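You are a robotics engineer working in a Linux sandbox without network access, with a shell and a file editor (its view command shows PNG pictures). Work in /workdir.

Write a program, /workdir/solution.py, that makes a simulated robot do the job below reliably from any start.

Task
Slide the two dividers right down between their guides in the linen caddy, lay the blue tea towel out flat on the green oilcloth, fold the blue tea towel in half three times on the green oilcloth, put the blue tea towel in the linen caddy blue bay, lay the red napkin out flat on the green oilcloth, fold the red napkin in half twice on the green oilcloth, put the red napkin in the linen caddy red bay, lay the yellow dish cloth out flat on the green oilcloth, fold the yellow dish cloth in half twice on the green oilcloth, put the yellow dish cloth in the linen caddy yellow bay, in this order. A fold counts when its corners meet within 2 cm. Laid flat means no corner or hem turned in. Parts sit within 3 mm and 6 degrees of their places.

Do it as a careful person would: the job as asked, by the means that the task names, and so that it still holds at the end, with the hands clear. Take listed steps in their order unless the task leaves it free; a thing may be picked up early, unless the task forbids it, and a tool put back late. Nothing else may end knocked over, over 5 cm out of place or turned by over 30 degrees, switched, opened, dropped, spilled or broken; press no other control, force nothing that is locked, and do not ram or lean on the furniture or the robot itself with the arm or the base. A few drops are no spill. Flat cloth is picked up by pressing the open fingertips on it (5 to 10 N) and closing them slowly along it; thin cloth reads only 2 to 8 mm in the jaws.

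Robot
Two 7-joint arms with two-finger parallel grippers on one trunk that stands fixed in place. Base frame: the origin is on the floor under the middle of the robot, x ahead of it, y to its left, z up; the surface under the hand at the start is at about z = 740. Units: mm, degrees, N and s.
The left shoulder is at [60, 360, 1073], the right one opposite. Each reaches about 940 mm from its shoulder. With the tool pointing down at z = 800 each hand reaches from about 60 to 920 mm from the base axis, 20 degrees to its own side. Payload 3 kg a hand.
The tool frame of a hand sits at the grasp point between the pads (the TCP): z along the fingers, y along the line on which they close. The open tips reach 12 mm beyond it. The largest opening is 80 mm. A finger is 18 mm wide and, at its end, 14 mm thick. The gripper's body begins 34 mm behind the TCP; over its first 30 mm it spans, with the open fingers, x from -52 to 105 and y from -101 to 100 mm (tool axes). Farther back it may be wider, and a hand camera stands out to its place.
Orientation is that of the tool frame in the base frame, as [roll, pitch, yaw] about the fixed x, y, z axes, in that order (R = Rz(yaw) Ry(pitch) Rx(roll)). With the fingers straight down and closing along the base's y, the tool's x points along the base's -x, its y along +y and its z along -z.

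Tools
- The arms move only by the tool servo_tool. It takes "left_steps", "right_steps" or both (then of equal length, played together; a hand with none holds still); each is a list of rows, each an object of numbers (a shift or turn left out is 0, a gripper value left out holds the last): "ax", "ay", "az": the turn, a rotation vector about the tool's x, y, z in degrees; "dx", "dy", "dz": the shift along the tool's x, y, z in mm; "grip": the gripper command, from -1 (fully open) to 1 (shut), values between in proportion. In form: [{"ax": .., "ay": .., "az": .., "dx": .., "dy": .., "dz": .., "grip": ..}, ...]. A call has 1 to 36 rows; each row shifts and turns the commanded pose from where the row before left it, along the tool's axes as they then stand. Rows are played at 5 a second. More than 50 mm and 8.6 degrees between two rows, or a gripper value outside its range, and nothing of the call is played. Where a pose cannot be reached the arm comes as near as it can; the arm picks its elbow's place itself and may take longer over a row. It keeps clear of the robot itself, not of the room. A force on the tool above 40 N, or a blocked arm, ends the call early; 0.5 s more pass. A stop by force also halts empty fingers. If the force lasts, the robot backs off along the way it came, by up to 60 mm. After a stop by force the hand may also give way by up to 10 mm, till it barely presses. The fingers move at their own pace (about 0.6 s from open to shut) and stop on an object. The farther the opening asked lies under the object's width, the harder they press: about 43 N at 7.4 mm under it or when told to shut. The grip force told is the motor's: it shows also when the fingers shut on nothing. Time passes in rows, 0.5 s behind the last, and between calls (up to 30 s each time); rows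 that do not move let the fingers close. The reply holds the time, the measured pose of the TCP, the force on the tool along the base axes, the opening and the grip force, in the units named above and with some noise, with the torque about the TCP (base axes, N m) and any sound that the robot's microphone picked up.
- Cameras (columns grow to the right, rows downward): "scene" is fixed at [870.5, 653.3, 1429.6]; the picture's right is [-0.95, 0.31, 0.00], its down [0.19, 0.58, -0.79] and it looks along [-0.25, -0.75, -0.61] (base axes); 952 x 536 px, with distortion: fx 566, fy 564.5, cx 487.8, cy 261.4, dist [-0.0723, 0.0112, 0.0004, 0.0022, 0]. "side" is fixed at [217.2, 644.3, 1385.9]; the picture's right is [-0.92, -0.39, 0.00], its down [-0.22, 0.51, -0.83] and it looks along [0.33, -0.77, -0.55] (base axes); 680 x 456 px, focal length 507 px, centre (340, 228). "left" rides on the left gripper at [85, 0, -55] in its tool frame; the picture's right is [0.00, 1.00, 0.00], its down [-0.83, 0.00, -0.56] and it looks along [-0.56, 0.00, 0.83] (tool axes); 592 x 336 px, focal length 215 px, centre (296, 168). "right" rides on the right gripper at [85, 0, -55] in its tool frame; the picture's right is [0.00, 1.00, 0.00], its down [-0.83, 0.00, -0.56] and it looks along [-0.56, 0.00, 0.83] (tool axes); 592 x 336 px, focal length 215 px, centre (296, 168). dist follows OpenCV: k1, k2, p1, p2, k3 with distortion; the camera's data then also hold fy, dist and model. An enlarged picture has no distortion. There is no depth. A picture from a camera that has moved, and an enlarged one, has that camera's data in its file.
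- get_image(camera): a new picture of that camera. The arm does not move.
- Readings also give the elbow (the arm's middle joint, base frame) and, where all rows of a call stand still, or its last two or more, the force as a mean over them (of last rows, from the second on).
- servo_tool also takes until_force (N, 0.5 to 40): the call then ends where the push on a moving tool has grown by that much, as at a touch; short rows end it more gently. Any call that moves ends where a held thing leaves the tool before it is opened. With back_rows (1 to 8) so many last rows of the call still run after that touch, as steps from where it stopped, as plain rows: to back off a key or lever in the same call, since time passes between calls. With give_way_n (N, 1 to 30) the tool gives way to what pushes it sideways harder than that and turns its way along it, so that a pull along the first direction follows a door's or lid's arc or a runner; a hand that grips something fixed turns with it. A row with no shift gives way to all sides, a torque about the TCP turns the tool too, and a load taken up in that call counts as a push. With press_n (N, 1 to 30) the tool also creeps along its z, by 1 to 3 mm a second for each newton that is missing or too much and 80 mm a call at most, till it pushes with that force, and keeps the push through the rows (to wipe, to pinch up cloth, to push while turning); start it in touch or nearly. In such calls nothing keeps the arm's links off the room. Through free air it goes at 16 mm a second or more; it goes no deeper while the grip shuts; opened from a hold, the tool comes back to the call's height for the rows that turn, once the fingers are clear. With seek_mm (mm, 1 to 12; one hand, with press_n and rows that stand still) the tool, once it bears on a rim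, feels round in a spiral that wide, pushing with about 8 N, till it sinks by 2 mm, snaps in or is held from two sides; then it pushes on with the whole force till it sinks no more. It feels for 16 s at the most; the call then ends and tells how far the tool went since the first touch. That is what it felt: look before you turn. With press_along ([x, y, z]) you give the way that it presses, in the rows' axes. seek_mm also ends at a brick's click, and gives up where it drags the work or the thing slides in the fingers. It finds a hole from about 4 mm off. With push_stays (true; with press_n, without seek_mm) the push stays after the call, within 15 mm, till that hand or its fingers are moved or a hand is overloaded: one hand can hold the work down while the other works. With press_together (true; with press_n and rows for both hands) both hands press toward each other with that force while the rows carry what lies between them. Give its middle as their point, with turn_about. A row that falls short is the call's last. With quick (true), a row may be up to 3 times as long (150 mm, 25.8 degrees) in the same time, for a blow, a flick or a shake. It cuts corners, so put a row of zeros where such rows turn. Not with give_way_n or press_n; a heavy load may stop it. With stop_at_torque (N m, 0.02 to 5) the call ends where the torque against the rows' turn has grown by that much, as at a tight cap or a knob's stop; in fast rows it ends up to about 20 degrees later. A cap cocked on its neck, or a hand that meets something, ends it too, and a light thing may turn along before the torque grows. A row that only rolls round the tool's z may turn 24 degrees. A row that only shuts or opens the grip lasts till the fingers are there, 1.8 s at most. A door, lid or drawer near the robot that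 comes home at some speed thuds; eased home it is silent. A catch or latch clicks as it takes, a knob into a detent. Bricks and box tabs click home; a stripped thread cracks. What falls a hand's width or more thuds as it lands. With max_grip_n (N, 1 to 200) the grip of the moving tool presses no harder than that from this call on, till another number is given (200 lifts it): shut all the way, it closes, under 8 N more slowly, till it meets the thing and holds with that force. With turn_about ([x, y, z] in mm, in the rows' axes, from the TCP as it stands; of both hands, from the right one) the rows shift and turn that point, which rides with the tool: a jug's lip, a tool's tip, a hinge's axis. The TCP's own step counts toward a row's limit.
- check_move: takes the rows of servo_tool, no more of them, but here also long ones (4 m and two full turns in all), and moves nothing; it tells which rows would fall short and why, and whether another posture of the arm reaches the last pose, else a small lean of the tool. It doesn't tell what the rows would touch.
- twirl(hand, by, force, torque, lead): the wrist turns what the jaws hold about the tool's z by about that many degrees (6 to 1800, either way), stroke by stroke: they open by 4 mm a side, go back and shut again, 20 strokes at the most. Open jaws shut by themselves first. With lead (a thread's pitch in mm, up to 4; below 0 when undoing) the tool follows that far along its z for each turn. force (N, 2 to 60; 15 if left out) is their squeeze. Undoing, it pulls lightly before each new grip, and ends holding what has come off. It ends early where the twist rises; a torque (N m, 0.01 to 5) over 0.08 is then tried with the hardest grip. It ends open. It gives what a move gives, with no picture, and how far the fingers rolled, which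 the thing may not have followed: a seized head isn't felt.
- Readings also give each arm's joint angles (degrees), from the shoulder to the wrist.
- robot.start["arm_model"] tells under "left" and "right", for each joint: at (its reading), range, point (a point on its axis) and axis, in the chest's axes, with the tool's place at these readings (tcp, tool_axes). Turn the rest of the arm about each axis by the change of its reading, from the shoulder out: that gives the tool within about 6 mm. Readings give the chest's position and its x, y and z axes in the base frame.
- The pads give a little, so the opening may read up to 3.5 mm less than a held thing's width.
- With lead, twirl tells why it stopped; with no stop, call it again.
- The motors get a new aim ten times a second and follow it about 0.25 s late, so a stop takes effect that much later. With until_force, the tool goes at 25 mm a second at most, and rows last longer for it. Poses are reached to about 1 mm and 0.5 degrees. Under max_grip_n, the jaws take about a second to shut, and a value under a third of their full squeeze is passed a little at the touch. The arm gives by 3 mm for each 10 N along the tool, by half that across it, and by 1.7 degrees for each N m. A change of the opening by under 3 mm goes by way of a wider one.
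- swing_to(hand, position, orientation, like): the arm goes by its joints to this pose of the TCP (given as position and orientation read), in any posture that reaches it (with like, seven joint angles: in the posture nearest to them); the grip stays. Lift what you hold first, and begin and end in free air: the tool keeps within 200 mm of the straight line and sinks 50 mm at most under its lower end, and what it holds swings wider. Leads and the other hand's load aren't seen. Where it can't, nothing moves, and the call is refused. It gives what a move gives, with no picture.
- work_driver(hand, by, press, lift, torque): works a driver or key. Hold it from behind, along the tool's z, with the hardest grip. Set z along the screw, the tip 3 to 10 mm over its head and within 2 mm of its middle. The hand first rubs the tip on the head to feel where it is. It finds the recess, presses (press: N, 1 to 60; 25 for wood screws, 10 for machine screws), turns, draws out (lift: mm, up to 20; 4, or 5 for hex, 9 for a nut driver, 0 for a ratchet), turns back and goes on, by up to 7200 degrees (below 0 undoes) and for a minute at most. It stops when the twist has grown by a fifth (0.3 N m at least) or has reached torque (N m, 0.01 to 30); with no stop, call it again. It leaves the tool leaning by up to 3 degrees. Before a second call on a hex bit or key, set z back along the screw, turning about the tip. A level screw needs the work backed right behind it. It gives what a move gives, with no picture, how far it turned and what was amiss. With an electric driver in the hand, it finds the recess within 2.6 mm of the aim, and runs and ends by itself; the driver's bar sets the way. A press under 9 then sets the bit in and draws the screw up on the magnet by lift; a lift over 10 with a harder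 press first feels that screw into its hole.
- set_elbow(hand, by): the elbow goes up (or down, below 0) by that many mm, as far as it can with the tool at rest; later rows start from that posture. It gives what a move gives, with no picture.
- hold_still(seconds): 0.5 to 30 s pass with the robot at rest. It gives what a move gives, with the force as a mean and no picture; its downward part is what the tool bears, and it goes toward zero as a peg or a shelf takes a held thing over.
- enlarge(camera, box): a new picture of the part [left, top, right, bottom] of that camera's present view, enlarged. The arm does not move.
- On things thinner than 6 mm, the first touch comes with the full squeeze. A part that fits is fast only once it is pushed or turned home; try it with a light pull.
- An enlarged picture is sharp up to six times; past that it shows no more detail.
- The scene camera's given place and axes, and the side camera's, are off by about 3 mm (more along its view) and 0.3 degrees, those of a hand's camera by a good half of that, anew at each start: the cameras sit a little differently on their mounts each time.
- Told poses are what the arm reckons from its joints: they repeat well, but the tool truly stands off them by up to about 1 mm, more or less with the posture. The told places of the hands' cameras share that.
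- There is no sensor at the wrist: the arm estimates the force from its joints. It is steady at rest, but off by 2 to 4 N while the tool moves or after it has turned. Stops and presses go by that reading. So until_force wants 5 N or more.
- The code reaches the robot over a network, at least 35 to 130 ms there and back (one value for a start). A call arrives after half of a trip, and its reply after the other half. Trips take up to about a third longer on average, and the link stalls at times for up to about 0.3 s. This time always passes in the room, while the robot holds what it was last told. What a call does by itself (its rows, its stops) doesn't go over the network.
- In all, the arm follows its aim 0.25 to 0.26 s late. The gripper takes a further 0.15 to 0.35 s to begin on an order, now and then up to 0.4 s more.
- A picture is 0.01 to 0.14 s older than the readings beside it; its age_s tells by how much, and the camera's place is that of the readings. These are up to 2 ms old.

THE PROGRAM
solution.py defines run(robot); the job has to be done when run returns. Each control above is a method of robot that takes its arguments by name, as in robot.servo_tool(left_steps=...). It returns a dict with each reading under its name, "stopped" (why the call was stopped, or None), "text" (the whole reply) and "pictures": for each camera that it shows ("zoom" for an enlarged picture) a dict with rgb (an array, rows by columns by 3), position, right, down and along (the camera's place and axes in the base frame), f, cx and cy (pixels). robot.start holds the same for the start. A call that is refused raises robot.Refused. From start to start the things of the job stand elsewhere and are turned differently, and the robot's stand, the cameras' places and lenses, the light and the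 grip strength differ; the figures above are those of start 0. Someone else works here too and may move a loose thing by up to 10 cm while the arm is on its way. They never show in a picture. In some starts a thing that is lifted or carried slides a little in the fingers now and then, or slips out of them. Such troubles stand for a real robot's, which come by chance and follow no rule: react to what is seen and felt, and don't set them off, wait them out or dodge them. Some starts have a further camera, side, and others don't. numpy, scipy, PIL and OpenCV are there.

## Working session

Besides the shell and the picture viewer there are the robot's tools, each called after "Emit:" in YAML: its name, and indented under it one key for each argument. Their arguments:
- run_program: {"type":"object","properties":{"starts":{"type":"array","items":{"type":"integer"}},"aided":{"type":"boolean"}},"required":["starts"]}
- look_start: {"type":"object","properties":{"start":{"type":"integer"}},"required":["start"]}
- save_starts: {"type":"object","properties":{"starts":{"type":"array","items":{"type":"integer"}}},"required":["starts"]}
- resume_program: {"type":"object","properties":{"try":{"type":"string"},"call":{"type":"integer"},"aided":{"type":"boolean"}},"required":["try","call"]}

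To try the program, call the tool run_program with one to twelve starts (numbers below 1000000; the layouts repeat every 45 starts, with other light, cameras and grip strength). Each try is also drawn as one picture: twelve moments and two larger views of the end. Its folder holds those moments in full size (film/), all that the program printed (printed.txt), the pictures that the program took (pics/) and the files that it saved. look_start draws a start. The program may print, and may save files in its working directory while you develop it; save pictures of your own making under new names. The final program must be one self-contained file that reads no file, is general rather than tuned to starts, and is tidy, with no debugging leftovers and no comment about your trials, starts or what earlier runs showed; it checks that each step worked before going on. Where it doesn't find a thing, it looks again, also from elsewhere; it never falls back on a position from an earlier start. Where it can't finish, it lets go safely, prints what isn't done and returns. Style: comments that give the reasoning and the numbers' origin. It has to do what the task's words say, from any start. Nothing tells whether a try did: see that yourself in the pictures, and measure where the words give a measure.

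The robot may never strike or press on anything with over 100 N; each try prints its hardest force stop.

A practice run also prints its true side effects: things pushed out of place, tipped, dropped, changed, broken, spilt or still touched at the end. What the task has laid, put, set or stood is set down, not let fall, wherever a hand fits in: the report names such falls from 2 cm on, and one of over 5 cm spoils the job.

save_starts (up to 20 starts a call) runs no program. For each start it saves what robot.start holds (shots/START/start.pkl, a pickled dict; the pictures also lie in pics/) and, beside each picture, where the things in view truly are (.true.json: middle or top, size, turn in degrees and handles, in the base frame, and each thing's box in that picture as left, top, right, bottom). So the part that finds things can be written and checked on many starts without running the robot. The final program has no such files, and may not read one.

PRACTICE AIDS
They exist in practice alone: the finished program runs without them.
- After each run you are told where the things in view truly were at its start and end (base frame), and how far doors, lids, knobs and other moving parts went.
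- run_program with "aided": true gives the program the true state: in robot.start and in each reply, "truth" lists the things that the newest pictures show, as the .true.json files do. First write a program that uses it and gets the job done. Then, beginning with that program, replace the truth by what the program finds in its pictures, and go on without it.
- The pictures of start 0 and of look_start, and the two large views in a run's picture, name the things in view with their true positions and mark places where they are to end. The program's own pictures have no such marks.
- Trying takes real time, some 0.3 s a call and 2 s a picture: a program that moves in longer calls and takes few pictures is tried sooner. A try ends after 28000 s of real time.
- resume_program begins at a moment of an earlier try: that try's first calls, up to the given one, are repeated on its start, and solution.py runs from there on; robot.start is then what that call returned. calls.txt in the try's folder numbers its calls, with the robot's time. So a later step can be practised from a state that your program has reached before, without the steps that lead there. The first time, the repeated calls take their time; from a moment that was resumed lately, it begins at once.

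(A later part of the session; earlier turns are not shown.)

```bash
cd /workdir; cat src/55_pinch.py src/60_spread.py
```

```text
# ---------------------------------------------------------------------------------------------
# Taking hold of cloth, and letting go of it
# ---------------------------------------------------------------------------------------------

# stance: with the open tips just over the cloth; jaws: their opening; sense: +1 or -1 for the
# side, across the yaw, of the finger that is on the cloth's inner side.
Grasp = namedtuple("Grasp", "stance jaws sense cost")


def inner_way(stance, sense):
    return sense * left_of(toward(stance.yaw))


def skimming(stance, gap, clearance):
    """The stance at the height where its lowest finger tip clears the table by so much."""
    tips = stance.carry([[x, y, 12] for x in (-7, 7) for y in (-gap / 2 - 11, gap / 2 + 11)])
    return stance.moved(UP * (TABLE + clearance - tips[:, 2].min()))


class Pincher:
    """A pinch draws the cloth between the finger tips up into a loop. Cloth keeps a sharp crease,
    so the loop is undone as it was made, by pressing the tips down and opening them."""

    def __init__(self, bench):
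        self.bench, self.arms = bench, bench.arms

    def grasps(self, hand, hold, sight, thickness=LAYER):
        """The ways in which a hand can pinch a hold, the easiest first."""
        easy = heading(outward(hand, hold.xy)) - SIDE[hand] * 35
        found = []
        for off in (0, 20, -20, 40, -40, 60, -60):
            way = turned(hold.inward, off)
            centre = hold.xy + hold.inward * (hold.tail + hold.jaws / 2)
            if abs(off) > hold.slack or sight.room(centre + np.outer((-1, 0, 1), way * (hold.jaws / 2 + 7))) < 13:
                continue
            for sense in (1, -1):
                yaw = wrap(heading(way) - 90 * sense, easy)
                for pitch in (0, 10, -10, 20, -20):
                    stance = skimming(Stance(at(centre, TOUCH), yaw, pitch * toward(yaw)), hold.jaws, thickness)
                    if self.bench.fits(hand, stance) and self.bench.fits(hand, stance.moved(way * hold.jaws / 2)):
                        found.append(Grasp(stance, hold.jaws, sense, abs(off) / 25 + abs(yaw - easy) / 90 + abs(pitch) / 12))
                        break
        return sorted(found, key=lambda grasp: grasp.cost)

    def bear_down(self, hands, gap, press):
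        """Lowers the hands till they push so hard, and leaves their aim there. The tool's own press
        mode trips the force limit when the forearm stands upright, as it does near the robot."""
        for _ in range(8):
            forces = {hand: self.arms.force(hand)[2] for hand in hands}
            lacking = {hand: 0.0 if abs(press - force) < 0.25 * press else press - force for hand, force in forces.items()}
            if not any(lacking.values()):
                break
            # Before the touch a step may be longer: it then adds 17 N at the most.
            drops = {hand: 5.0 if forces[hand] < 2.5 else GIVE * lacking[hand] for hand in hands}
            self.arms.play({hand: [self.arms.stance(hand).moved(-UP * drop)] * 2 for hand, drop in drops.items()}, gap)
            say('  step', drops, [f'z{self.arms.stance(h).spot[2] - 752:.1f} f{self.arms.force(h)}' for h in hands])   #DBG
        say('bear', _, [f'z{self.arms.stance(h).spot[2] - 752:.1f} f{self.arms.force(h)[2]}' for h in hands])   #DBG

    def work_jaws(self, senses, start, gaps, draw=0.0):
        """Changes the opening from `start` through `gaps` while pressing. The hands shift so that
        the inner fingers stand still, or else go outward by `draw` in all; if those moved inward,
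        two hands would pull the cloth out of each other's jaws."""
        now = self.arms.stances(senses)
        shifts = (start - np.array(gaps)) / 2 - np.linspace(0, draw, len(gaps))
        stopped = self.arms.play({hand: [now[hand].moved(inner_way(now[hand], sense) * shift) for shift in shifts]
                                  for hand, sense in senses.items()}, gaps)
        say('  jaws', [f'z{self.arms.stance(h).spot[2] - 752:.1f} f{self.arms.force(h)}' for h in senses])   #DBG
        if stopped:
            raise Trouble(stopped)

    def close(self, grasps, jaws, press):
        """Closes slowly at first, while the cloth begins to buckle."""
        self.bear_down(grasps, jaws, press)
        self.work_jaws(each(grasps, lambda grasp: grasp.sense), jaws,
                       jaws * vec(0.92, 0.84, 0.76, 0.68, 0.59, 0.5, 0.39, 0.25, 0, 0))
        say('pinch', jaws, [f"{h[0]} z{self.arms.stance(h).spot[2] - 752:.1f} g{self.arms.gap(h)}" for h in grasps])   #DBG

    def undo(self, grasps, jaws):
        """Presses, opens, which draws the loops out flat, and rises."""
        self.bear_down(grasps, 0, 12)
        self.work_jaws(each(grasps, lambda grasp: grasp.sense), 3, np.interp(range(9), (-1, 6), (3, jaws)), 10)
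        self.arms.move(each(self.arms.stances(grasps), lambda stance: stance.moved(UP * 25)), speed=120)

    def holding(self, hand):
        return 0.9 < self.arms.gap(hand) < 25

    def approach(self, grasps, jaws):
        """The last stretch slants outward, so that a hem that stands up is laid out and not in."""
        low = each(grasps, lambda grasp: grasp.stance.moved(UP * 4))
        near = each(grasps, lambda grasp: grasp.stance.moved(at(inner_way(grasp.stance, grasp.sense) * 10, 26)))
        over = {hand: eased_reach(hand, stance.level(self.bench.CRUISE)) for hand, stance in near.items()}
        self.arms.follow(self.arms.route([(over, 550), (near, 350), (low, 80)]), jaws)

    def pinch(self, grasps, press=10):
        """Takes hold, and returns the opening that it began with. Shut on nothing, the jaws read
        0; at 6 mm or more, the cloth stands edgewise between them and will not bear a pull."""
        jaws = max(grasp.jaws for grasp in grasps.values())
        self.approach(grasps, jaws)
        self.close(grasps, jaws, press)
        first = [self.arms.gap(h) for h in grasps]                                          #DBG
        jammed = [hand for hand in grasps if self.arms.gap(hand) > 6]
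        if jammed:
            self.arms.follow({hand: [self.arms.stance(hand).moved(UP * 5)] * 4 for hand in jammed})
        second = [self.arms.gap(h) for h in grasps]                                         #DBG
        again = {hand: grasp._replace(stance=grasp.stance.moved(inner_way(grasp.stance, grasp.sense) * 6))
                 for hand, grasp in grasps.items() if not self.holding(hand)}
        if again:
            self.arms.move(each(self.arms.stances(again), lambda stance: stance.moved(UP * 25)), speed=150)
            self.arms.follow(self.arms.route([(each(again, lambda grasp: grasp.stance.moved(UP * rise)), 120)
                                              for rise in (25, 25, 25, 4)]), jaws + 10)
            self.close(again, jaws + 10, press + 2)
        rec('pinch', jaws=jaws, first=first, second=second, last=[self.arms.gap(h) for h in grasps])   #DBG
        if not all(map(self.holding, grasps)):
            raise Trouble("the pinch missed")
        return jaws

    def let_go(self):
        """Ends a move that went wrong: what is still held is lowered onto the oilcloth first."""
        for hand in HANDS:
            stance = self.arms.stance(hand)
            if self.holding(hand) and stance.spot[2] > TOUCH + 30:
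                try:
                    if self.holding(OTHER[hand]):
                        self.arms.grip([OTHER[hand]], [44])
                    self.arms.move({OTHER[hand]: self.bench.aside(OTHER[hand])}, speed=300)
                    goal = self.bench.middle + (0, SIDE[hand] * 40)
                    over = eased_reach(hand, Stance(at(goal, max(stance.spot[2], TOUCH + 200)), -SIDE[hand] * 30))
                    self.arms.move({hand: over}, {hand: eased_reach(hand, Stance(at(goal, TOUCH + 40), over.yaw))}, speed=250)
                except Trouble as trouble:
                    say('LETGO', trouble)                                                   #DBG
                    continue
        self.arms.grip(HANDS, [44])

    # ----- both hands side by side

    def abreast(self, yaws, x, z, width, lean=0.0):
        """Both hands side by side over the oilcloth, their cameras outward. Next to the caddy
        the right hand leans, which lifts its camera over the rim."""
        stances = {}
        for hand in HANDS:
            # Right of the oilcloth is the caddy; on its left the other cloths may reach onto it.
            y = self.bench.middle[1] - 8 + SIDE[hand] * width / 2
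            aslant = -12.0 * np.clip((self.bench.caddy_edge + 135 - y) / 15, 0, 1)
            stances[hand] = Stance(vec(x, y, z), yaws[hand], (lean, aslant))
            if span_of(hand, stances[hand]) > STRETCHED - 12:
                stances[hand] = eased_reach(hand, stances[hand])
        return stances

    def leaning_back(self, place, least):
        """Near the robot the fingers have to lean back, and the hands' bodies then hang lower.
        place(degrees) gives the stances; they are raised as far as the table and the caddy ask."""
        spare = np.interp(place(0)["right"].spot[2], (TOUCH + 40, TOUCH + 150), (10, 60))
        back = next((back for back in range(least, 44, 3) if span_of("right", place(back)["right"]) > FOLDED + spare), 44)
        rim = np.vstack([stance.carry(HAND_RIM) for stance in place(back).values()])
        rise = max(0.0, (self.bench.floor_under(rim) - rim[:, 2]).max())
        return each(place(back), lambda stance: stance.moved(UP * rise))

    def over_edge(self, place, top, skim, hanging, least):
        """The legs that lower a hanging hem behind the table's near edge and draw it over that:
        set down from above, a curled corner would be tucked under, but so it arrives level and is
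        stroked open. place(x, z, degrees) gives the stances."""
        return [(self.leaning_back(lambda back: place(self.bench.table_edge + x, z, back), least), 220)
                for x, z in ((-28, top), (-28, top - 55), (20, max(skim + 10, top - 130)),
                             (max(70, hanging / 2), skim), (hanging + 17, skim))]

    @staticmethod
    def wheeled(start, goal, share):
        """Between two places of both hands, turning about their middle so that they keep apart."""
        stances = {hand: start[hand].blend(goal[hand], share) for hand in HANDS}
        old, new = (ends["left"].xy - ends["right"].xy for ends in (start, goal))
        line = toward(heading(old) + wrap(heading(new) - heading(old)) * share)
        line *= np.interp(share, (0, 1), (np.linalg.norm(old), np.linalg.norm(new)))
        middle = (stances["left"].xy + stances["right"].xy) / 2
        return {hand: eased_reach(hand, stance.moved(middle + SIDE[hand] * line / 2 - stance.xy))
                for hand, stance in stances.items()}


# ---------------------------------------------------------------------------------------------
# Laying a cloth out flat
# ---------------------------------------------------------------------------------------------

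class Spreader(Pincher):
    """Cloth is always trailed toward the outer finger. The other way, it would turn over about
    the pinch, and the held hem would end rolled in."""

    def __init__(self, bench):
        super().__init__(bench)
        self.chance = np.random.default_rng(0)      # varies the choice when one keeps failing
        self.last_holds = []
        self.last_way = -1.0                        # the sign of x in which the cloth was last trailed

    def release(self, grasps, jaws, scooped):
        self.arms.move(each(self.arms.stances(grasps), lambda stance: stance.level(TOUCH + 12)), speed=80)
        if scooped:
            self.arms.grip(grasps, [jaws])
        else:
            self.undo(grasps, jaws)

    # ----- with one hand

    def drape(self, cloth, sight, hands=HANDS, noise=0.2):
        """Lifts the cloth by one tip and trails it across the oilcloth: that draws it out, with a
        corner at the trailing end, and gives two hands room to work."""
        choices = []
        for vertex, hand in itertools.product(sight.vertices, hands):
            # Off the oilcloth, only the side of a heap that faces it is known to be free.
            beyond = max(0.0, vertex.xy[1] - max(sight.ring[:, 1].mean() + 30, self.bench.middle[1] + self.bench.half[1]))
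            for grasp in self.grasps(hand, tip_hold(vertex), sight)[:1]:
                worth = 2 * squareness(vertex) - vertex.angle / 90 - 0.3 * grasp.cost - beyond / 5
                choices.append((worth + self.chance.normal(0, noise), hand, grasp))
        if not choices or max(choice[0] for choice in choices) < -4:
            depth = ndimage.distance_transform_edt(sight.mask)
            inside = sight.grid.xy[np.unravel_index(depth.argmax(), depth.shape)]
            choices = [(-grasp.cost, hand, grasp) for hand in hands for angle in (0, 90)
                       for grasp in self.grasps(hand, Hold(inside, toward(angle), 40, -25, 50), sight)[:1]]
        if not choices:
            raise Trouble(f"the {cloth.name} is out of reach")
        _, hand, grasp = max(choices, key=lambda choice: choice[0])
        dbg_draw({hand: grasp}, 'drape')                                                    #DBG
        self.arms.move({OTHER[hand]: self.bench.aside(OTHER[hand])}, speed=550)
        jaws = self.pinch({hand: grasp})
        drop = 0.9 * math.hypot(cloth.length, cloth.width) - 25
        start = self.bench.middle + (90, SIDE[hand] * 175)
        end = self.bench.middle + (-70, -SIDE[hand] * 105)
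        yaw = wrap(heading(start - end) - 90 * grasp.sense, heading(outward(hand, end)) - SIDE[hand] * 35)
        yaw = heading(outward(hand, end)) + SIDE[hand] * np.clip(roll_of(hand, Stance(at(end, TOUCH), yaw)), -150, 75)
        self.arms.glide({hand: eased_reach(hand, self.arms.stance(hand).level(TABLE + 0.9 * drop), 20)}, 1.4)
        for spot, seconds in ((at(start, TABLE + drop), 1.6), (at(end, TOUCH + 25), 2.2)):
            self.arms.glide({hand: eased_reach(hand, Stance(spot, yaw), 20)}, seconds)
        self.release({hand: grasp}, jaws, D.scoop)
        self.last_holds = []

    # ----- with two hands

    @staticmethod
    def hanging_yaws(stances):
        """The yaws that keep both holds untwisted once the hands are abreast, as far as the hands'
        bodies allow, and how many degrees are left over."""
        twist = wrap(90 - heading(stances["left"].xy - stances["right"].xy))
        wanted = {hand: SIDE[hand] * (stance.yaw + twist) for hand, stance in stances.items()}
        least = 45 if dist(stances["left"].xy, stances["right"].xy) > 240 else 70
        yaws = {hand: float(np.clip(yaw, -180 + least, -least)) for hand, yaw in wanted.items()}
        return ({hand: SIDE[hand] * yaws[hand] for hand in HANDS},
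                sum(abs(yaws[hand] - wanted[hand]) for hand in HANDS))

    def workable(self, grasps):
        """Whether the arms stay apart on the way to these grasps, in them and on the way up."""
        down = each(grasps, lambda grasp: grasp.stance)
        shut = each(grasps, lambda grasp: grasp.stance.moved(inner_way(grasp.stance, grasp.sense) * grasp.jaws / 2))
        if min(room_between(down), room_between(shut)) < 24:
            return False
        aloft = self.abreast(self.hanging_yaws(shut)[0], self.bench.middle[0], TOUCH + 300,
                             dist(shut["left"].xy, shut["right"].xy))
        ways = [{hand: self.bench.lookout(hand).blend(down[hand].level(self.bench.CRUISE), share) for hand in HANDS}
                for share in (0.5, 0.75)] + [self.wheeled(shut, aloft, share) for share in (0.33, 0.66, 1)]
        return min(map(room_between, ways)) > 14

    def choose(self, pairs, sight, noise):
        """The best pair that the hands can take, with their grasps, or None."""
        best, best_worth = None, 0.0
        ranked = sorted(((pair.worth + self.chance.normal(0, noise), pair) for pair in pairs), key=lambda p: -p[0])
        for worth, pair in ranked[:14]:
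            if worth < best_worth:
                break
            choices = []
            for left, right in (pair.holds, pair.holds[::-1]):
                twist = abs(wrap(90 - heading(left.xy - right.xy)))
                if twist < 115:
                    for both in itertools.product(self.grasps("left", left, sight)[:7], self.grasps("right", right, sight)[:7]):
                        # Abreast, the hands face each other: their outer fingers must be on one side.
                        if both[0].sense != both[1].sense:
                            grasps = dict(zip(HANDS, both))
                            wring = self.hanging_yaws(each(grasps, lambda grasp: grasp.stance))[1]
                            choices.append((worth - 0.02 * (both[0].cost + both[1].cost + twist / 60 + wring / 30), grasps))
            for worth, grasps in sorted(choices, key=lambda choice: -choice[0])[:14]:
                if worth > best_worth and self.workable(grasps):
                    best, best_worth = (pair, grasps), worth
        return best

    def spread(self, cloth, pair, grasps, turn_over=False):
        """Lifts the cloth by two holds, pulls it taut and trails it onto the oilcloth."""
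        middle, half = self.bench.middle, self.bench.half
        jaws = self.pinch(grasps)
        held = self.arms.stances()
        yaws = self.hanging_yaws(held)[0]
        way = grasps["right"].sense * (-1 if turn_over else 1)
        width = dist(held["left"].xy, held["right"].xy)
        taken = jaws + max(hold.tail for hold in pair.holds)

        def hanging_length():
            if pair.hem:
                return cloth.length + cloth.width - pair.hem - taken
            # The wider the holds are apart, the nearer they are to a diagonal, and the less hangs.
            return float(np.clip(cloth.length + cloth.width - width - 2 * taken + 20, 0.72 * cloth.width, cloth.length))

        up = {hand: eased_reach(hand, stance.moved(UP * 110)) for hand, stance in held.items()}
        self.arms.glide(up, 0.8)
        top = TOUCH + hanging_length() + 45
        aloft = self.abreast(yaws, middle[0] + 20, top, width - 4)
        self.arms.trace(lambda share: self.wheeled(up, aloft, share), 1.8)
        # The hands part till the cloth pulls back, and no farther than the oilcloth has room for.
        widest = min(pair.hem + 5 if pair.hem else math.hypot(cloth.length, cloth.width), 2 * half[1] - 60)
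        if widest > width:
            taut = self.abreast(yaws, middle[0] + 20, top, widest)
            self.arms.play(self.arms.route([(taut, 40)]), until_force=6)
        say('taut', [self.arms.gap(h) for h in HANDS], round(dist(*[s.xy for s in self.arms.stances().values()])))   #DBG
        if not all(map(self.holding, HANDS)):
            raise Trouble("the cloth slipped out")
        width = dist(*[stance.xy for stance in self.arms.stances().values()]) - 5
        length = hanging_length()
        top = TOUCH + length + 15
        if way > 0:
            # The stand may reach 25 mm over the oilcloth's far edge.
            last = middle[0] + min(half[0] - 43 - taken, (length - taken) / 2 + 5)
            legs = self.over_edge(lambda x, z, back: self.abreast(yaws, x, z, width, -back), top + 20, TOUCH + 36, min(length, 270), 0)
            self.arms.glide(legs[0][0], 1.6)
            self.arms.follow(self.arms.route(legs[1:] + [(self.abreast(yaws, last, TOUCH + 22, width), 150)]))
        else:
            # With no edge to draw it over, the hem meets the table at a shallow angle and is drawn on.
            last = max(middle[0] - 15 - (length + taken) / 2 + taken, middle[0] - half[0] + taken + 25)
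            first = min(last + length + 55, middle[0] + half[0] + 10)
            self.arms.glide(self.abreast(yaws, first, top, width), 1.3)
            self.arms.trace(lambda share: self.leaning_back(lambda back: self.abreast(
                yaws, first + (last - first) * share, np.interp(share, (0, 0.22, 1), (top, top - 42, TOUCH + 22)), width, -back), 0), 1.8)
        self.last_holds, self.last_way = [stance.xy for stance in self.arms.stances().values()], way
        D.opt.update(way=way, laid=own(cloth.name))                                         #DBG
        self.release(grasps, jaws, turn_over or max(hold.tail for hold in pair.holds) < 0)

    # ----- smoothing

    def brush(self, sight, strokes):
        """One finger pins the cloth at the stroke's start. The other, which a lean of 3.5 degrees
        keeps just clear of it, opens outward and lays down what stands up or is turned in."""
        for start, end in sorted(strokes, key=lambda stroke: -stroke[1][1]):
            way, jaws = unit(end - start), min(dist(start, end), 76.0)
            choices = [(grasp.cost + 0.5 * (SIDE[hand] * (end[1] - self.bench.middle[1]) < 0), hand, grasp) for hand in HANDS
                       for grasp in self.grasps(hand, Hold(start - 14 * way, -way, 20, -jaws, jaws), sight)]
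            if choices:
                _, hand, grasp = min(choices, key=lambda choice: choice[0])
                inner = inner_way(grasp.stance, grasp.sense)
                shut = skimming(Stance(at(start + 14 * inner, TOUCH), grasp.stance.yaw, grasp.stance.lean - 3.5 * inner), 0, LAYER)
                over = {hand: eased_reach(hand, shut.level(self.bench.CRUISE - 30)), OTHER[hand]: self.bench.aside(OTHER[hand])}
                self.arms.follow(self.arms.route([(over, 550), ({hand: shut.moved(UP * 25)}, 300), ({hand: shut.moved(UP * 3)}, 100)]), 0)
                self.bear_down([hand], 0, 6)
                self.work_jaws({hand: grasp.sense}, 0, np.r_[np.linspace(0, jaws, int(jaws / 7) + 2)[1:], jaws, jaws])
                self.arms.move({hand: eased_reach(hand, self.arms.stance(hand).moved(UP * 60))}, speed=250)

    @staticmethod
    def flaws(cloth, frame):
        """The strokes that would lay down what is missing from the outline, with how much that is.
        A flap reaches as far in from its crease as the outline misses."""
        found = []
        for corner, missing in zip(frame.corners, frame.missing(frame.corners)):
            if missing > 8:
                way = unit(corner - frame.centre)
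                found.append((missing, corner - way * (2 * missing + 14), corner + way * 4))
        wanted = (cloth.length, cloth.width) if frame.lengths[0] > frame.lengths[1] else (cloth.width, cloth.length)
        for side, normal in enumerate(frame.normals):
            depth, point = frame.dent(side)
            if depth > 10:
                found.append((depth, point - normal * (2 * depth + 14), point + normal * 4))
            # A side that is too short has a hem turned in, or standing, at one of its ends.
            short = wanted[side % 2] - frame.lengths[side]
            if short > 15:
                for end, way in zip(frame.along(side, (0, 1)), (-left_of(normal), left_of(normal))):
                    found.append((short, end - way * (short + 14) - normal * 16, end + way * (short + 4) - normal * 16))
        return found

    @staticmethod
    def side_pairs(cloth, frame, last_holds):
        """For a cloth that lies nearly open: its sides, the soundest first."""
        missing = frame.missing(frame.corners)
        pairs = []
        for side, normal in enumerate(frame.normals):
            hem = min(cloth.length, cloth.width, key=lambda size: abs(size - frame.lengths[side]))
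            if hem != cloth.length:
                continue
            ends = missing[[side, (side + 1) % 4]]
            holds = []
            for corner, gone, way in zip(frame.along(side, (0, 1)), ends, (left_of(normal), -left_of(normal))):
                point = corner + way * (13 + 1.3 * max(0.0, gone - 8))
                while frame.missing([point])[0] > 1 and dist(point, corner) < 150:
                    point = point - normal * 2
                holds.append(Hold(point, -normal, 0, TAIL, D.jaws))
            worth = 1.3 + 0.1 * abs(normal[0]) - 0.008 * (ends.sum() + frame.dent(side)[0])
            # What the last pinches left is best mended by letting it hang from the opposite side.
            if last_holds:
                worth -= 0.2 * unit(np.mean(last_holds, axis=0) - frame.centre) @ normal
            pairs.append(Pair(worth, holds, hem))
        return pairs

    def lay_flat(self, cloth, rounds=30):
        """Returns the frame of the cloth once it lies flat on the oilcloth."""
        brushed, relaid, best_share, stuck = 0, 0, 0.0, 0
        self.last_holds = []
        for _ in range(rounds):
            try:
                sight = self.bench.look(cloth)
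                if sight is None or (np.abs(sight.ring - self.bench.middle) > self.bench.half).any(-1).mean() > 0.5:
                    self.fetch(cloth)
                    continue
                share = sight.area / (cloth.length * cloth.width)
                stuck = 0 if share > min(best_share + 0.05, 0.75) else stuck + 1
                best_share = max(share, best_share)
                pairs = pairs_of(sight.ring, sight.vertices, cloth, self.last_holds)
                turn_over = False
                if share > 0.75:
                    frame = Frame(sight.ring)
                    flaws = self.flaws(cloth, frame)
                    lengthwise = cloth.length == cloth.width or frame.lengths[0] > frame.lengths[1]
                    worst = max([0.0] + [flaw[0] for flaw in flaws])
                    dbg_frame(frame, flaws)                                                 #DBG
                    if worst < (12 if brushed else 1) and lengthwise and frame.skew < 26 and share > 0.94:
                        dbg_draw({}, 'FLAT'); closeup(self.bench, sight, 'c')               #DBG
                        return sight
                    if flaws and not brushed and worst < 45 and lengthwise:
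                        brushed += 1
                        dbg_draw({}, 'brush', flaws); closeup(self.bench, sight, 'c')       #DBG
                        self.brush(sight, [flaw[1:] for flaw in flaws])
                        continue
                    # What neither brushing nor trailing opens is tucked under; it has to come on top.
                    relaid += brushed
                    turn_over = relaid == 3
                    relaid %= 3
                    pairs = self.side_pairs(cloth, frame, self.last_holds) + [pair._replace(worth=pair.worth - 0.3) for pair in pairs]
                brushed = 0
                choice = self.choose(pairs, sight, 0.02 + 0.03 * stuck) if stuck < 4 and share > 0.28 or stuck == 1 else None
                if choice:
                    dbg_draw(choice[1], f"{'F' if turn_over else 'A' if choice[0].hem else 'D'}{choice[0].worth:.2f}")   #DBG
                    self.spread(cloth, *choice, turn_over)
                else:
                    self.drape(cloth, sight, noise=0.2 + 0.2 * stuck)
                    best_share = 0.0
            except Trouble as trouble:
                say('TROUBLE', trouble); D.opt['trouble'] = str(trouble)[:60]               #DBG
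                self.let_go()
                self.last_holds = []
        raise Trouble(f"the {cloth.name} could not be laid flat")

    def fetch(self, cloth):
        """Finds a cloth that lies beside the oilcloth, and drapes it over that."""
        middle, half = self.bench.middle, self.bench.half
        places = [middle + offset for offset in ((40, half[1] + 90), (-90, half[1] + 160), (200, half[1] + 140), (half[0] + 60, 0))]
        for _ in range(8):
            place = places.pop(0)
            hand = "left" if place[1] > -60 else "right"
            self.arms.move({OTHER[hand]: self.bench.aside(OTHER[hand]), hand: eased_reach(hand, viewpoint(place, 450, 0, 20))}, gap=80)
            sight = self.bench.see(cloth, [hand], place, TABLE + 8)
            if sight and dist(sight.ring.mean(0), place) < 60:
                return self.drape(cloth, sight, [hand])
            if sight:
                places.insert(0, sight.ring.mean(0))
            if not places:
                break
        raise Trouble(f"the {cloth.name} was not found")
```

```bash
cd /workdir; cat src/65_fold.py; echo ------; cat /tmp/p.py
```

```text
# ---------------------------------------------------------------------------------------------
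# Folding, and putting away
# ---------------------------------------------------------------------------------------------

# Where a crease is pinched: the middle between the hands, the heading from the right hand to the
# left one, their distance, and how far their fingers lean toward each other.
Span = namedtuple("Span", "centre line width splay")


def facing(span, z, back=0.0):
    """Both hands on a crease, their cameras outward; the fingers lean `back` across it."""
    way = toward(span.line)
    return {hand: Stance(at(span.centre + SIDE[hand] * way * span.width / 2, z), span.line - 180 * (hand == "left"),
                         back * left_of(way) - SIDE[hand] * way * span.splay) for hand in HANDS}


class Folder(Pincher):
    """A fold is made by pinching its crease and lifting till the halves hang side by side: so
    they come out even by themselves."""

    def crease(self, frame, sides, insets, jaws, layers):
        """The best way to pinch the line from the middle of one of these sides to the opposite one.
        Upright fingers slip least, so they lean only as far as the wrists need room."""
        found = []
        for side, splay in itertools.product(sides, SPLAYS[layers]):
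            ends = [frame.along(k, [0.5])[0] - frame.normals[k] * inset for k, inset in zip((side, (side + 2) % 4), insets)]
            for left, right in (ends, ends[::-1]):
                span = Span((left + right) / 2, wrap(heading(left - right), 90), dist(left, right), splay)
                stances = each(facing(span, TOUCH), lambda stance: skimming(stance, jaws, layers * LAYER))
                room = room_between(stances)
                if room > 5 and all(self.bench.fits(hand, stance) for hand, stance in stances.items()):
                    found.append((min(room, 12) - 0.7 * abs(splay) - 0.05 * abs(span.line - 90), span, stances))
        if not found:
            raise Trouble("the crease is out of reach")
        return max(found, key=lambda way: way[0])[1:]

    def take_up(self, stances, jaws, layers):
        grasps = each(stances, lambda stance: Grasp(stance, jaws, 0, 0))
        dbg_draw(grasps, 'M')                                                               #DBG
        middle = (stances["left"].xy + stances["right"].xy) / 2
        wide = each(stances, lambda stance: stance.moved(unit(stance.xy - middle) * 40).level(self.bench.CRUISE + 40))
        start = self.arms.stances()
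        self.arms.trace(lambda share: self.wheeled(start, wide, share), 1.6, jaws)
        self.arms.follow(self.arms.route([(each(stances, lambda stance: stance.moved(UP * rise)), speed)
                                          for rise, speed in ((26, 300), (4, 80))]), jaws)
        if opt('ease', *EASE[layers]):
            self.bear_down(grasps, jaws, 10)
            self.arms.grip(grasps, np.linspace(jaws, 12 + 4 * layers, 8)[1:], press_n=10)
            self.arms.move(each(self.arms.stances(grasps), lambda stance: stance.moved(UP * 5)), speed=30)
            self.arms.grip(grasps, [0, 0])
        else:
            self.close(grasps, jaws, 10)
        D.opt['gaps'] = [self.arms.gap(h) for h in stances]; D.opt['shut'] = own(D.last[1].name)   #DBG
        if not all(map(self.holding, stances)):
            self.undo(grasps, jaws)
            return False
        return True

    def draw_on(self, span, hanging, low, end, turn):
        """Lifts what the hands hold, lowers its hem behind the table's edge and trails it on till
        its middle lies at `end`, turned to the left by `turn`. Returns where the hands are then."""
        top = TOUCH + hanging + 22
        self.arms.glide(facing(span, top), 0.8 + hanging / 200)
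        D.opt.update(up=own(D.last[1].name), upgap=[self.arms.gap(h) for h in HANDS], top=top, span=span)   #DBG
        skim = max(low + 14, TOUCH + 34)
        legs = self.over_edge(lambda x, z, back: facing(span._replace(centre=vec(x, end[1]), line=90.0), z, back), top, skim, hanging, 18)
        brink, back = vec(self.bench.table_edge - 28, end[1]), -legs.pop(0)[0]["right"].lean[0]
        self.arms.trace(lambda share: facing(span._replace(centre=span.centre + (brink - span.centre) * share,
                                                           line=span.line + (90 - span.line) * share), top, back * share),
                        1.5 + abs(90 - span.line) / 60)
        D.opt['brink'] = own(D.last[1].name)                                                #DBG
        start = brink + (hanging / 2 + 45, 0)
        for share in np.linspace(0, 1, 7)[1:]:
            laid = span._replace(centre=start + (end - start) * share + toward(turn * share) * hanging / 2, line=90 + turn * share)
            legs.append((facing(laid, skim + (low - skim) * share, 18), 130))
        self.arms.follow(self.arms.route(legs))
        D.opt['laid'] = own(D.last[1].name)                                                 #DBG
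        if not all(map(self.holding, HANDS)):
            raise Trouble("the cloth slipped out")
        return laid

    def turn_over(self, span, length, taken, low):
        """Carries the held crease of a packet of that length over to its hem. The bend takes up
        about 8 mm, and the way is flatter than a circle so that the lower half stays down."""
        radius = length / 2 - taken - TURN

        def held(share):
            angle = math.pi * share
            return facing(span._replace(centre=span.centre - (radius + 8) * (1 - math.cos(angle)) * vec(1, 0)),
                          low + 8 * share + 0.75 * radius * math.sin(angle), 18 * math.cos(angle))

        self.arms.trace(held, 3.0)
        D.opt['turned'] = own(D.last[1].name)                                               #DBG

    def halve(self, cloth, frame, count):
        """The first fold halves the cloth's width, and the second the strip that this leaves. The
        strip is laid askew, since hands that are close together can't stand one behind the other."""
        layers, middle = 2 ** count, self.bench.middle
        jaws, half = opt('jaws', *JAWS[layers]), (cloth.width, cloth.length)[count] / 2
        sides = [0] if count else [k for k in range(2) if frame.lengths[k] < 1.15 * cloth.width]
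        span, stances = self.crease(frame, sides, (7, 12) if count else (17, 17), jaws, layers)
        if not self.take_up(stances, jaws, layers):
            return False
        taken, low = jaws / 2 - 5, TOUCH + 2 * layers * LAYER + 14
        turn = 0 if count else 30 if cloth.length > cloth.width else opt('turn', *TURNS)
        laid = self.draw_on(span, half - taken, low, middle + (-20, -15 if count == 0 else 20), turn)
        if count and cloth.folds == 3:
            self.turn_over(laid, half, taken, low)
        self.arms.grip(HANDS, [60])
        self.arms.move(each(self.arms.stances(), lambda stance: stance.moved(UP * 60)), speed=150)
        return True

    def fold(self, cloth, sight, first=0):
        """Makes all folds, and returns the sight of the bundle."""
        for count in range(first, 2):
            area = sight.area / (2 if count and cloth.folds == 3 else 1)
            for _ in range(3):
                frame = Frame(sight.ring)
                D.frame = frame; before = own(cloth.name)                                   #DBG
                done = self.halve(cloth, frame, count)
                o = dict(D.opt)                                                             #DBG
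                sight = self.bench.look(cloth)
                if sight is None:
                    raise Trouble(f"the {cloth.name} was lost from sight")
                dbg_fold(self.bench, cloth, sight, frame, 2 ** count, o, before, area)      #DBG
                if done:
                    break
            if not 0.4 < sight.area / area < 0.64:
                dbg_draw({}, 'bad')                                                         #DBG
                raise Trouble(f"a fold of the {cloth.name} came out uneven")
        return sight

    def stow(self, cloth, sight):
        """Takes the bundle by its last crease, which holds all layers, and trails it into its bay."""
        hand, (bay, room) = "right", self.bench.bays[cloth.colour]
        frame, thickness = Frame(sight.ring), 2 ** cloth.folds * LAYER
        length = cloth.length / 2 ** (cloth.folds - 1)
        side, bite = 0, opt('bite', *BITES)
        way, jaws = 1, bite + 10
        hold = Hold(frame.along(side, [0.5])[0], -frame.normals[side], 0, -10, jaws)
        grasp = min(self.grasps(hand, hold, sight, thickness), key=lambda grasp: abs(grasp.stance.yaw - 90))
        scoop = inner_way(grasp.stance, grasp.sense) * math.degrees(math.atan(0.4 * thickness / (jaws + 14)))
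        grasp = grasp._replace(stance=Stance(grasp.stance.spot, grasp.stance.yaw, grasp.stance.lean + scoop))
        D.frame = frame; dbg_draw({hand: grasp}, 'stow'); before = own(cloth.name)          #DBG
        self.arms.move({"left": self.bench.aside("left")}, speed=550)
        self.approach({hand: grasp}, jaws)
        self.close({hand: grasp}, jaws, 10)
        D.opt['gaps'] = [self.arms.gap(hand)]; D.opt['shut'] = own(cloth.name); tipshot(self.bench, [hand])   #DBG
        if not self.holding(hand):
            raise Trouble("the pinch missed")
        hanging = length - bite
        high = self.bench.HIGH_EDGE + 12 + hanging + 20
        self.arms.glide({hand: self.arms.stance(hand).level(high)}, 1.4)
        sideshot(self.bench, hand, hanging); D.opt['up'] = own(cloth.name); D.opt['upgap'] = self.arms.gap(hand); D.opt['hand'] = self.arms.stance(hand).spot   #DBG
        last = bay[0] + way * (hanging - length / 2 + 8)
        first = bay[0] - way * (room / 2 + 25)

        def placed(x, z):
            return {hand: eased_reach(hand, Stance(vec(x, bay[1], z), 90))}

        self.arms.glide(placed(first, high), 2.2)
        top, low = TABLE + 30 + 12 + hanging, TOUCH + 6 + thickness + 10
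        self.arms.glide(placed(first, top), 0.6)
        self.arms.trace(lambda share: placed(first + (last - first) * share, np.interp(share, (0, 0.35, 1), (top, top - 12, low))), 2.0)
        D.opt['laid'] = own(cloth.name)                                                     #DBG
        self.arms.grip([hand], [40])
        self.arms.move({hand: eased_reach(hand, self.arms.stance(hand).level(self.bench.CRUISE + 20))}, speed=200)
        dbg_stow(self.bench, cloth, bay, before)                                            #DBG

EASE = {1: (0,), 2: (0, 1)}; BITES = (32, 42); JAWS = {1: (46,), 2: (58, 76)}; TURN = 6; TURNS = (30, 45)
SPLAYS = {1: (-12, -7, 0, 4, 7, 10, 14), 2: (0, 4, 7, 10, 14)}
------
def prof(b,h='right'): snap('t',b.arms.call('enlarge',camera=h,box=[116,90,476,295])['pictures']['zoom']['rgb'])
def page(self,cloth,F,side,layers,bite,short):
    a=self.arms; b=self.bench; hand='right'; nm=cloth.name; th=layers*LAYER; jaws=bite+12
    n=F.normals[side]; p=F.along(side,[0.5])[0]; q=F.along((side+2)%4,[0.5])[0]; d=F.normals[(side+2)%4]
    yaw=wrap(heading(n)-90,0,180); sense=np.sign(left_of(toward(yaw))@-n)
    s=skimming(Stance(at(p-n*(bite-jaws/2),TOUCH),yaw,-n*math.degrees(math.atan(0.6*th/(jaws+14)))),jaws,th); g={hand:Grasp(s,jaws,sense,0)}
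    dbg_draw(g,'P'); a.move({'left':b.aside('left')}); self.approach(g,jaws)
    scoop(self,g,hand,sense,jaws)
    D.opt['gaps']=[a.gap(hand)]; D.opt['shut']=own(nm); held=a.stance(hand)
    end=Stance(at(q-d*short,TOUCH+2*th+3),yaw+wrap(heading(-d)-heading(n))); span=dist(held.xy,end.xy)
    def curve(t):
        return {hand:held.blend(end,(1-math.cos(math.pi*t))/2).moved(UP*0.7*span/2*math.sin(math.pi*t))}
    a.trace(curve,3.0); prof(b); D.opt['laid']=own(nm); D.opt['pad']=end.xy
    release(self,hand,end,d,sense,th,nm)
def scoop(self,g,hand,sense,jaws):
    b=self.bench
    self.bear_down(g,jaws,10)
    self.work_jaws({hand:sense},jaws,jaws*vec(.92,.84,.76,.68,.59),10); prof(b)
    self.work_jaws({hand:sense},jaws*.59,jaws*vec(.5,.39,.25,0,0),10); prof(b)
def release(self,hand,end,d,sense,th,nm):
    a=self.arms; b=self.bench
    a.grip([hand],[40]); prof(b); D.opt['turned']=own(nm)
    shut=skimming(Stance(at(end.xy-d*32,TOUCH),end.yaw,3.5*d),0,2*th)
    a.move({hand:end.moved(UP*50)},speed=150); a.move({hand:shut.moved(UP*50)},speed=100,gap=0); a.grip([hand],[0]); a.move({hand:shut.moved(UP*3)},speed=120); prof(b)
    self.bear_down([hand],0,6)
    self.work_jaws({hand:-sense},0,np.linspace(0,40,7)[1:],6); prof(b)
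    self.work_jaws({hand:-sense},40,np.r_[np.linspace(40,78,6)[1:],78],6); prof(b)
    a.move({hand:a.stance(hand).moved(UP*60)},speed=150)
```

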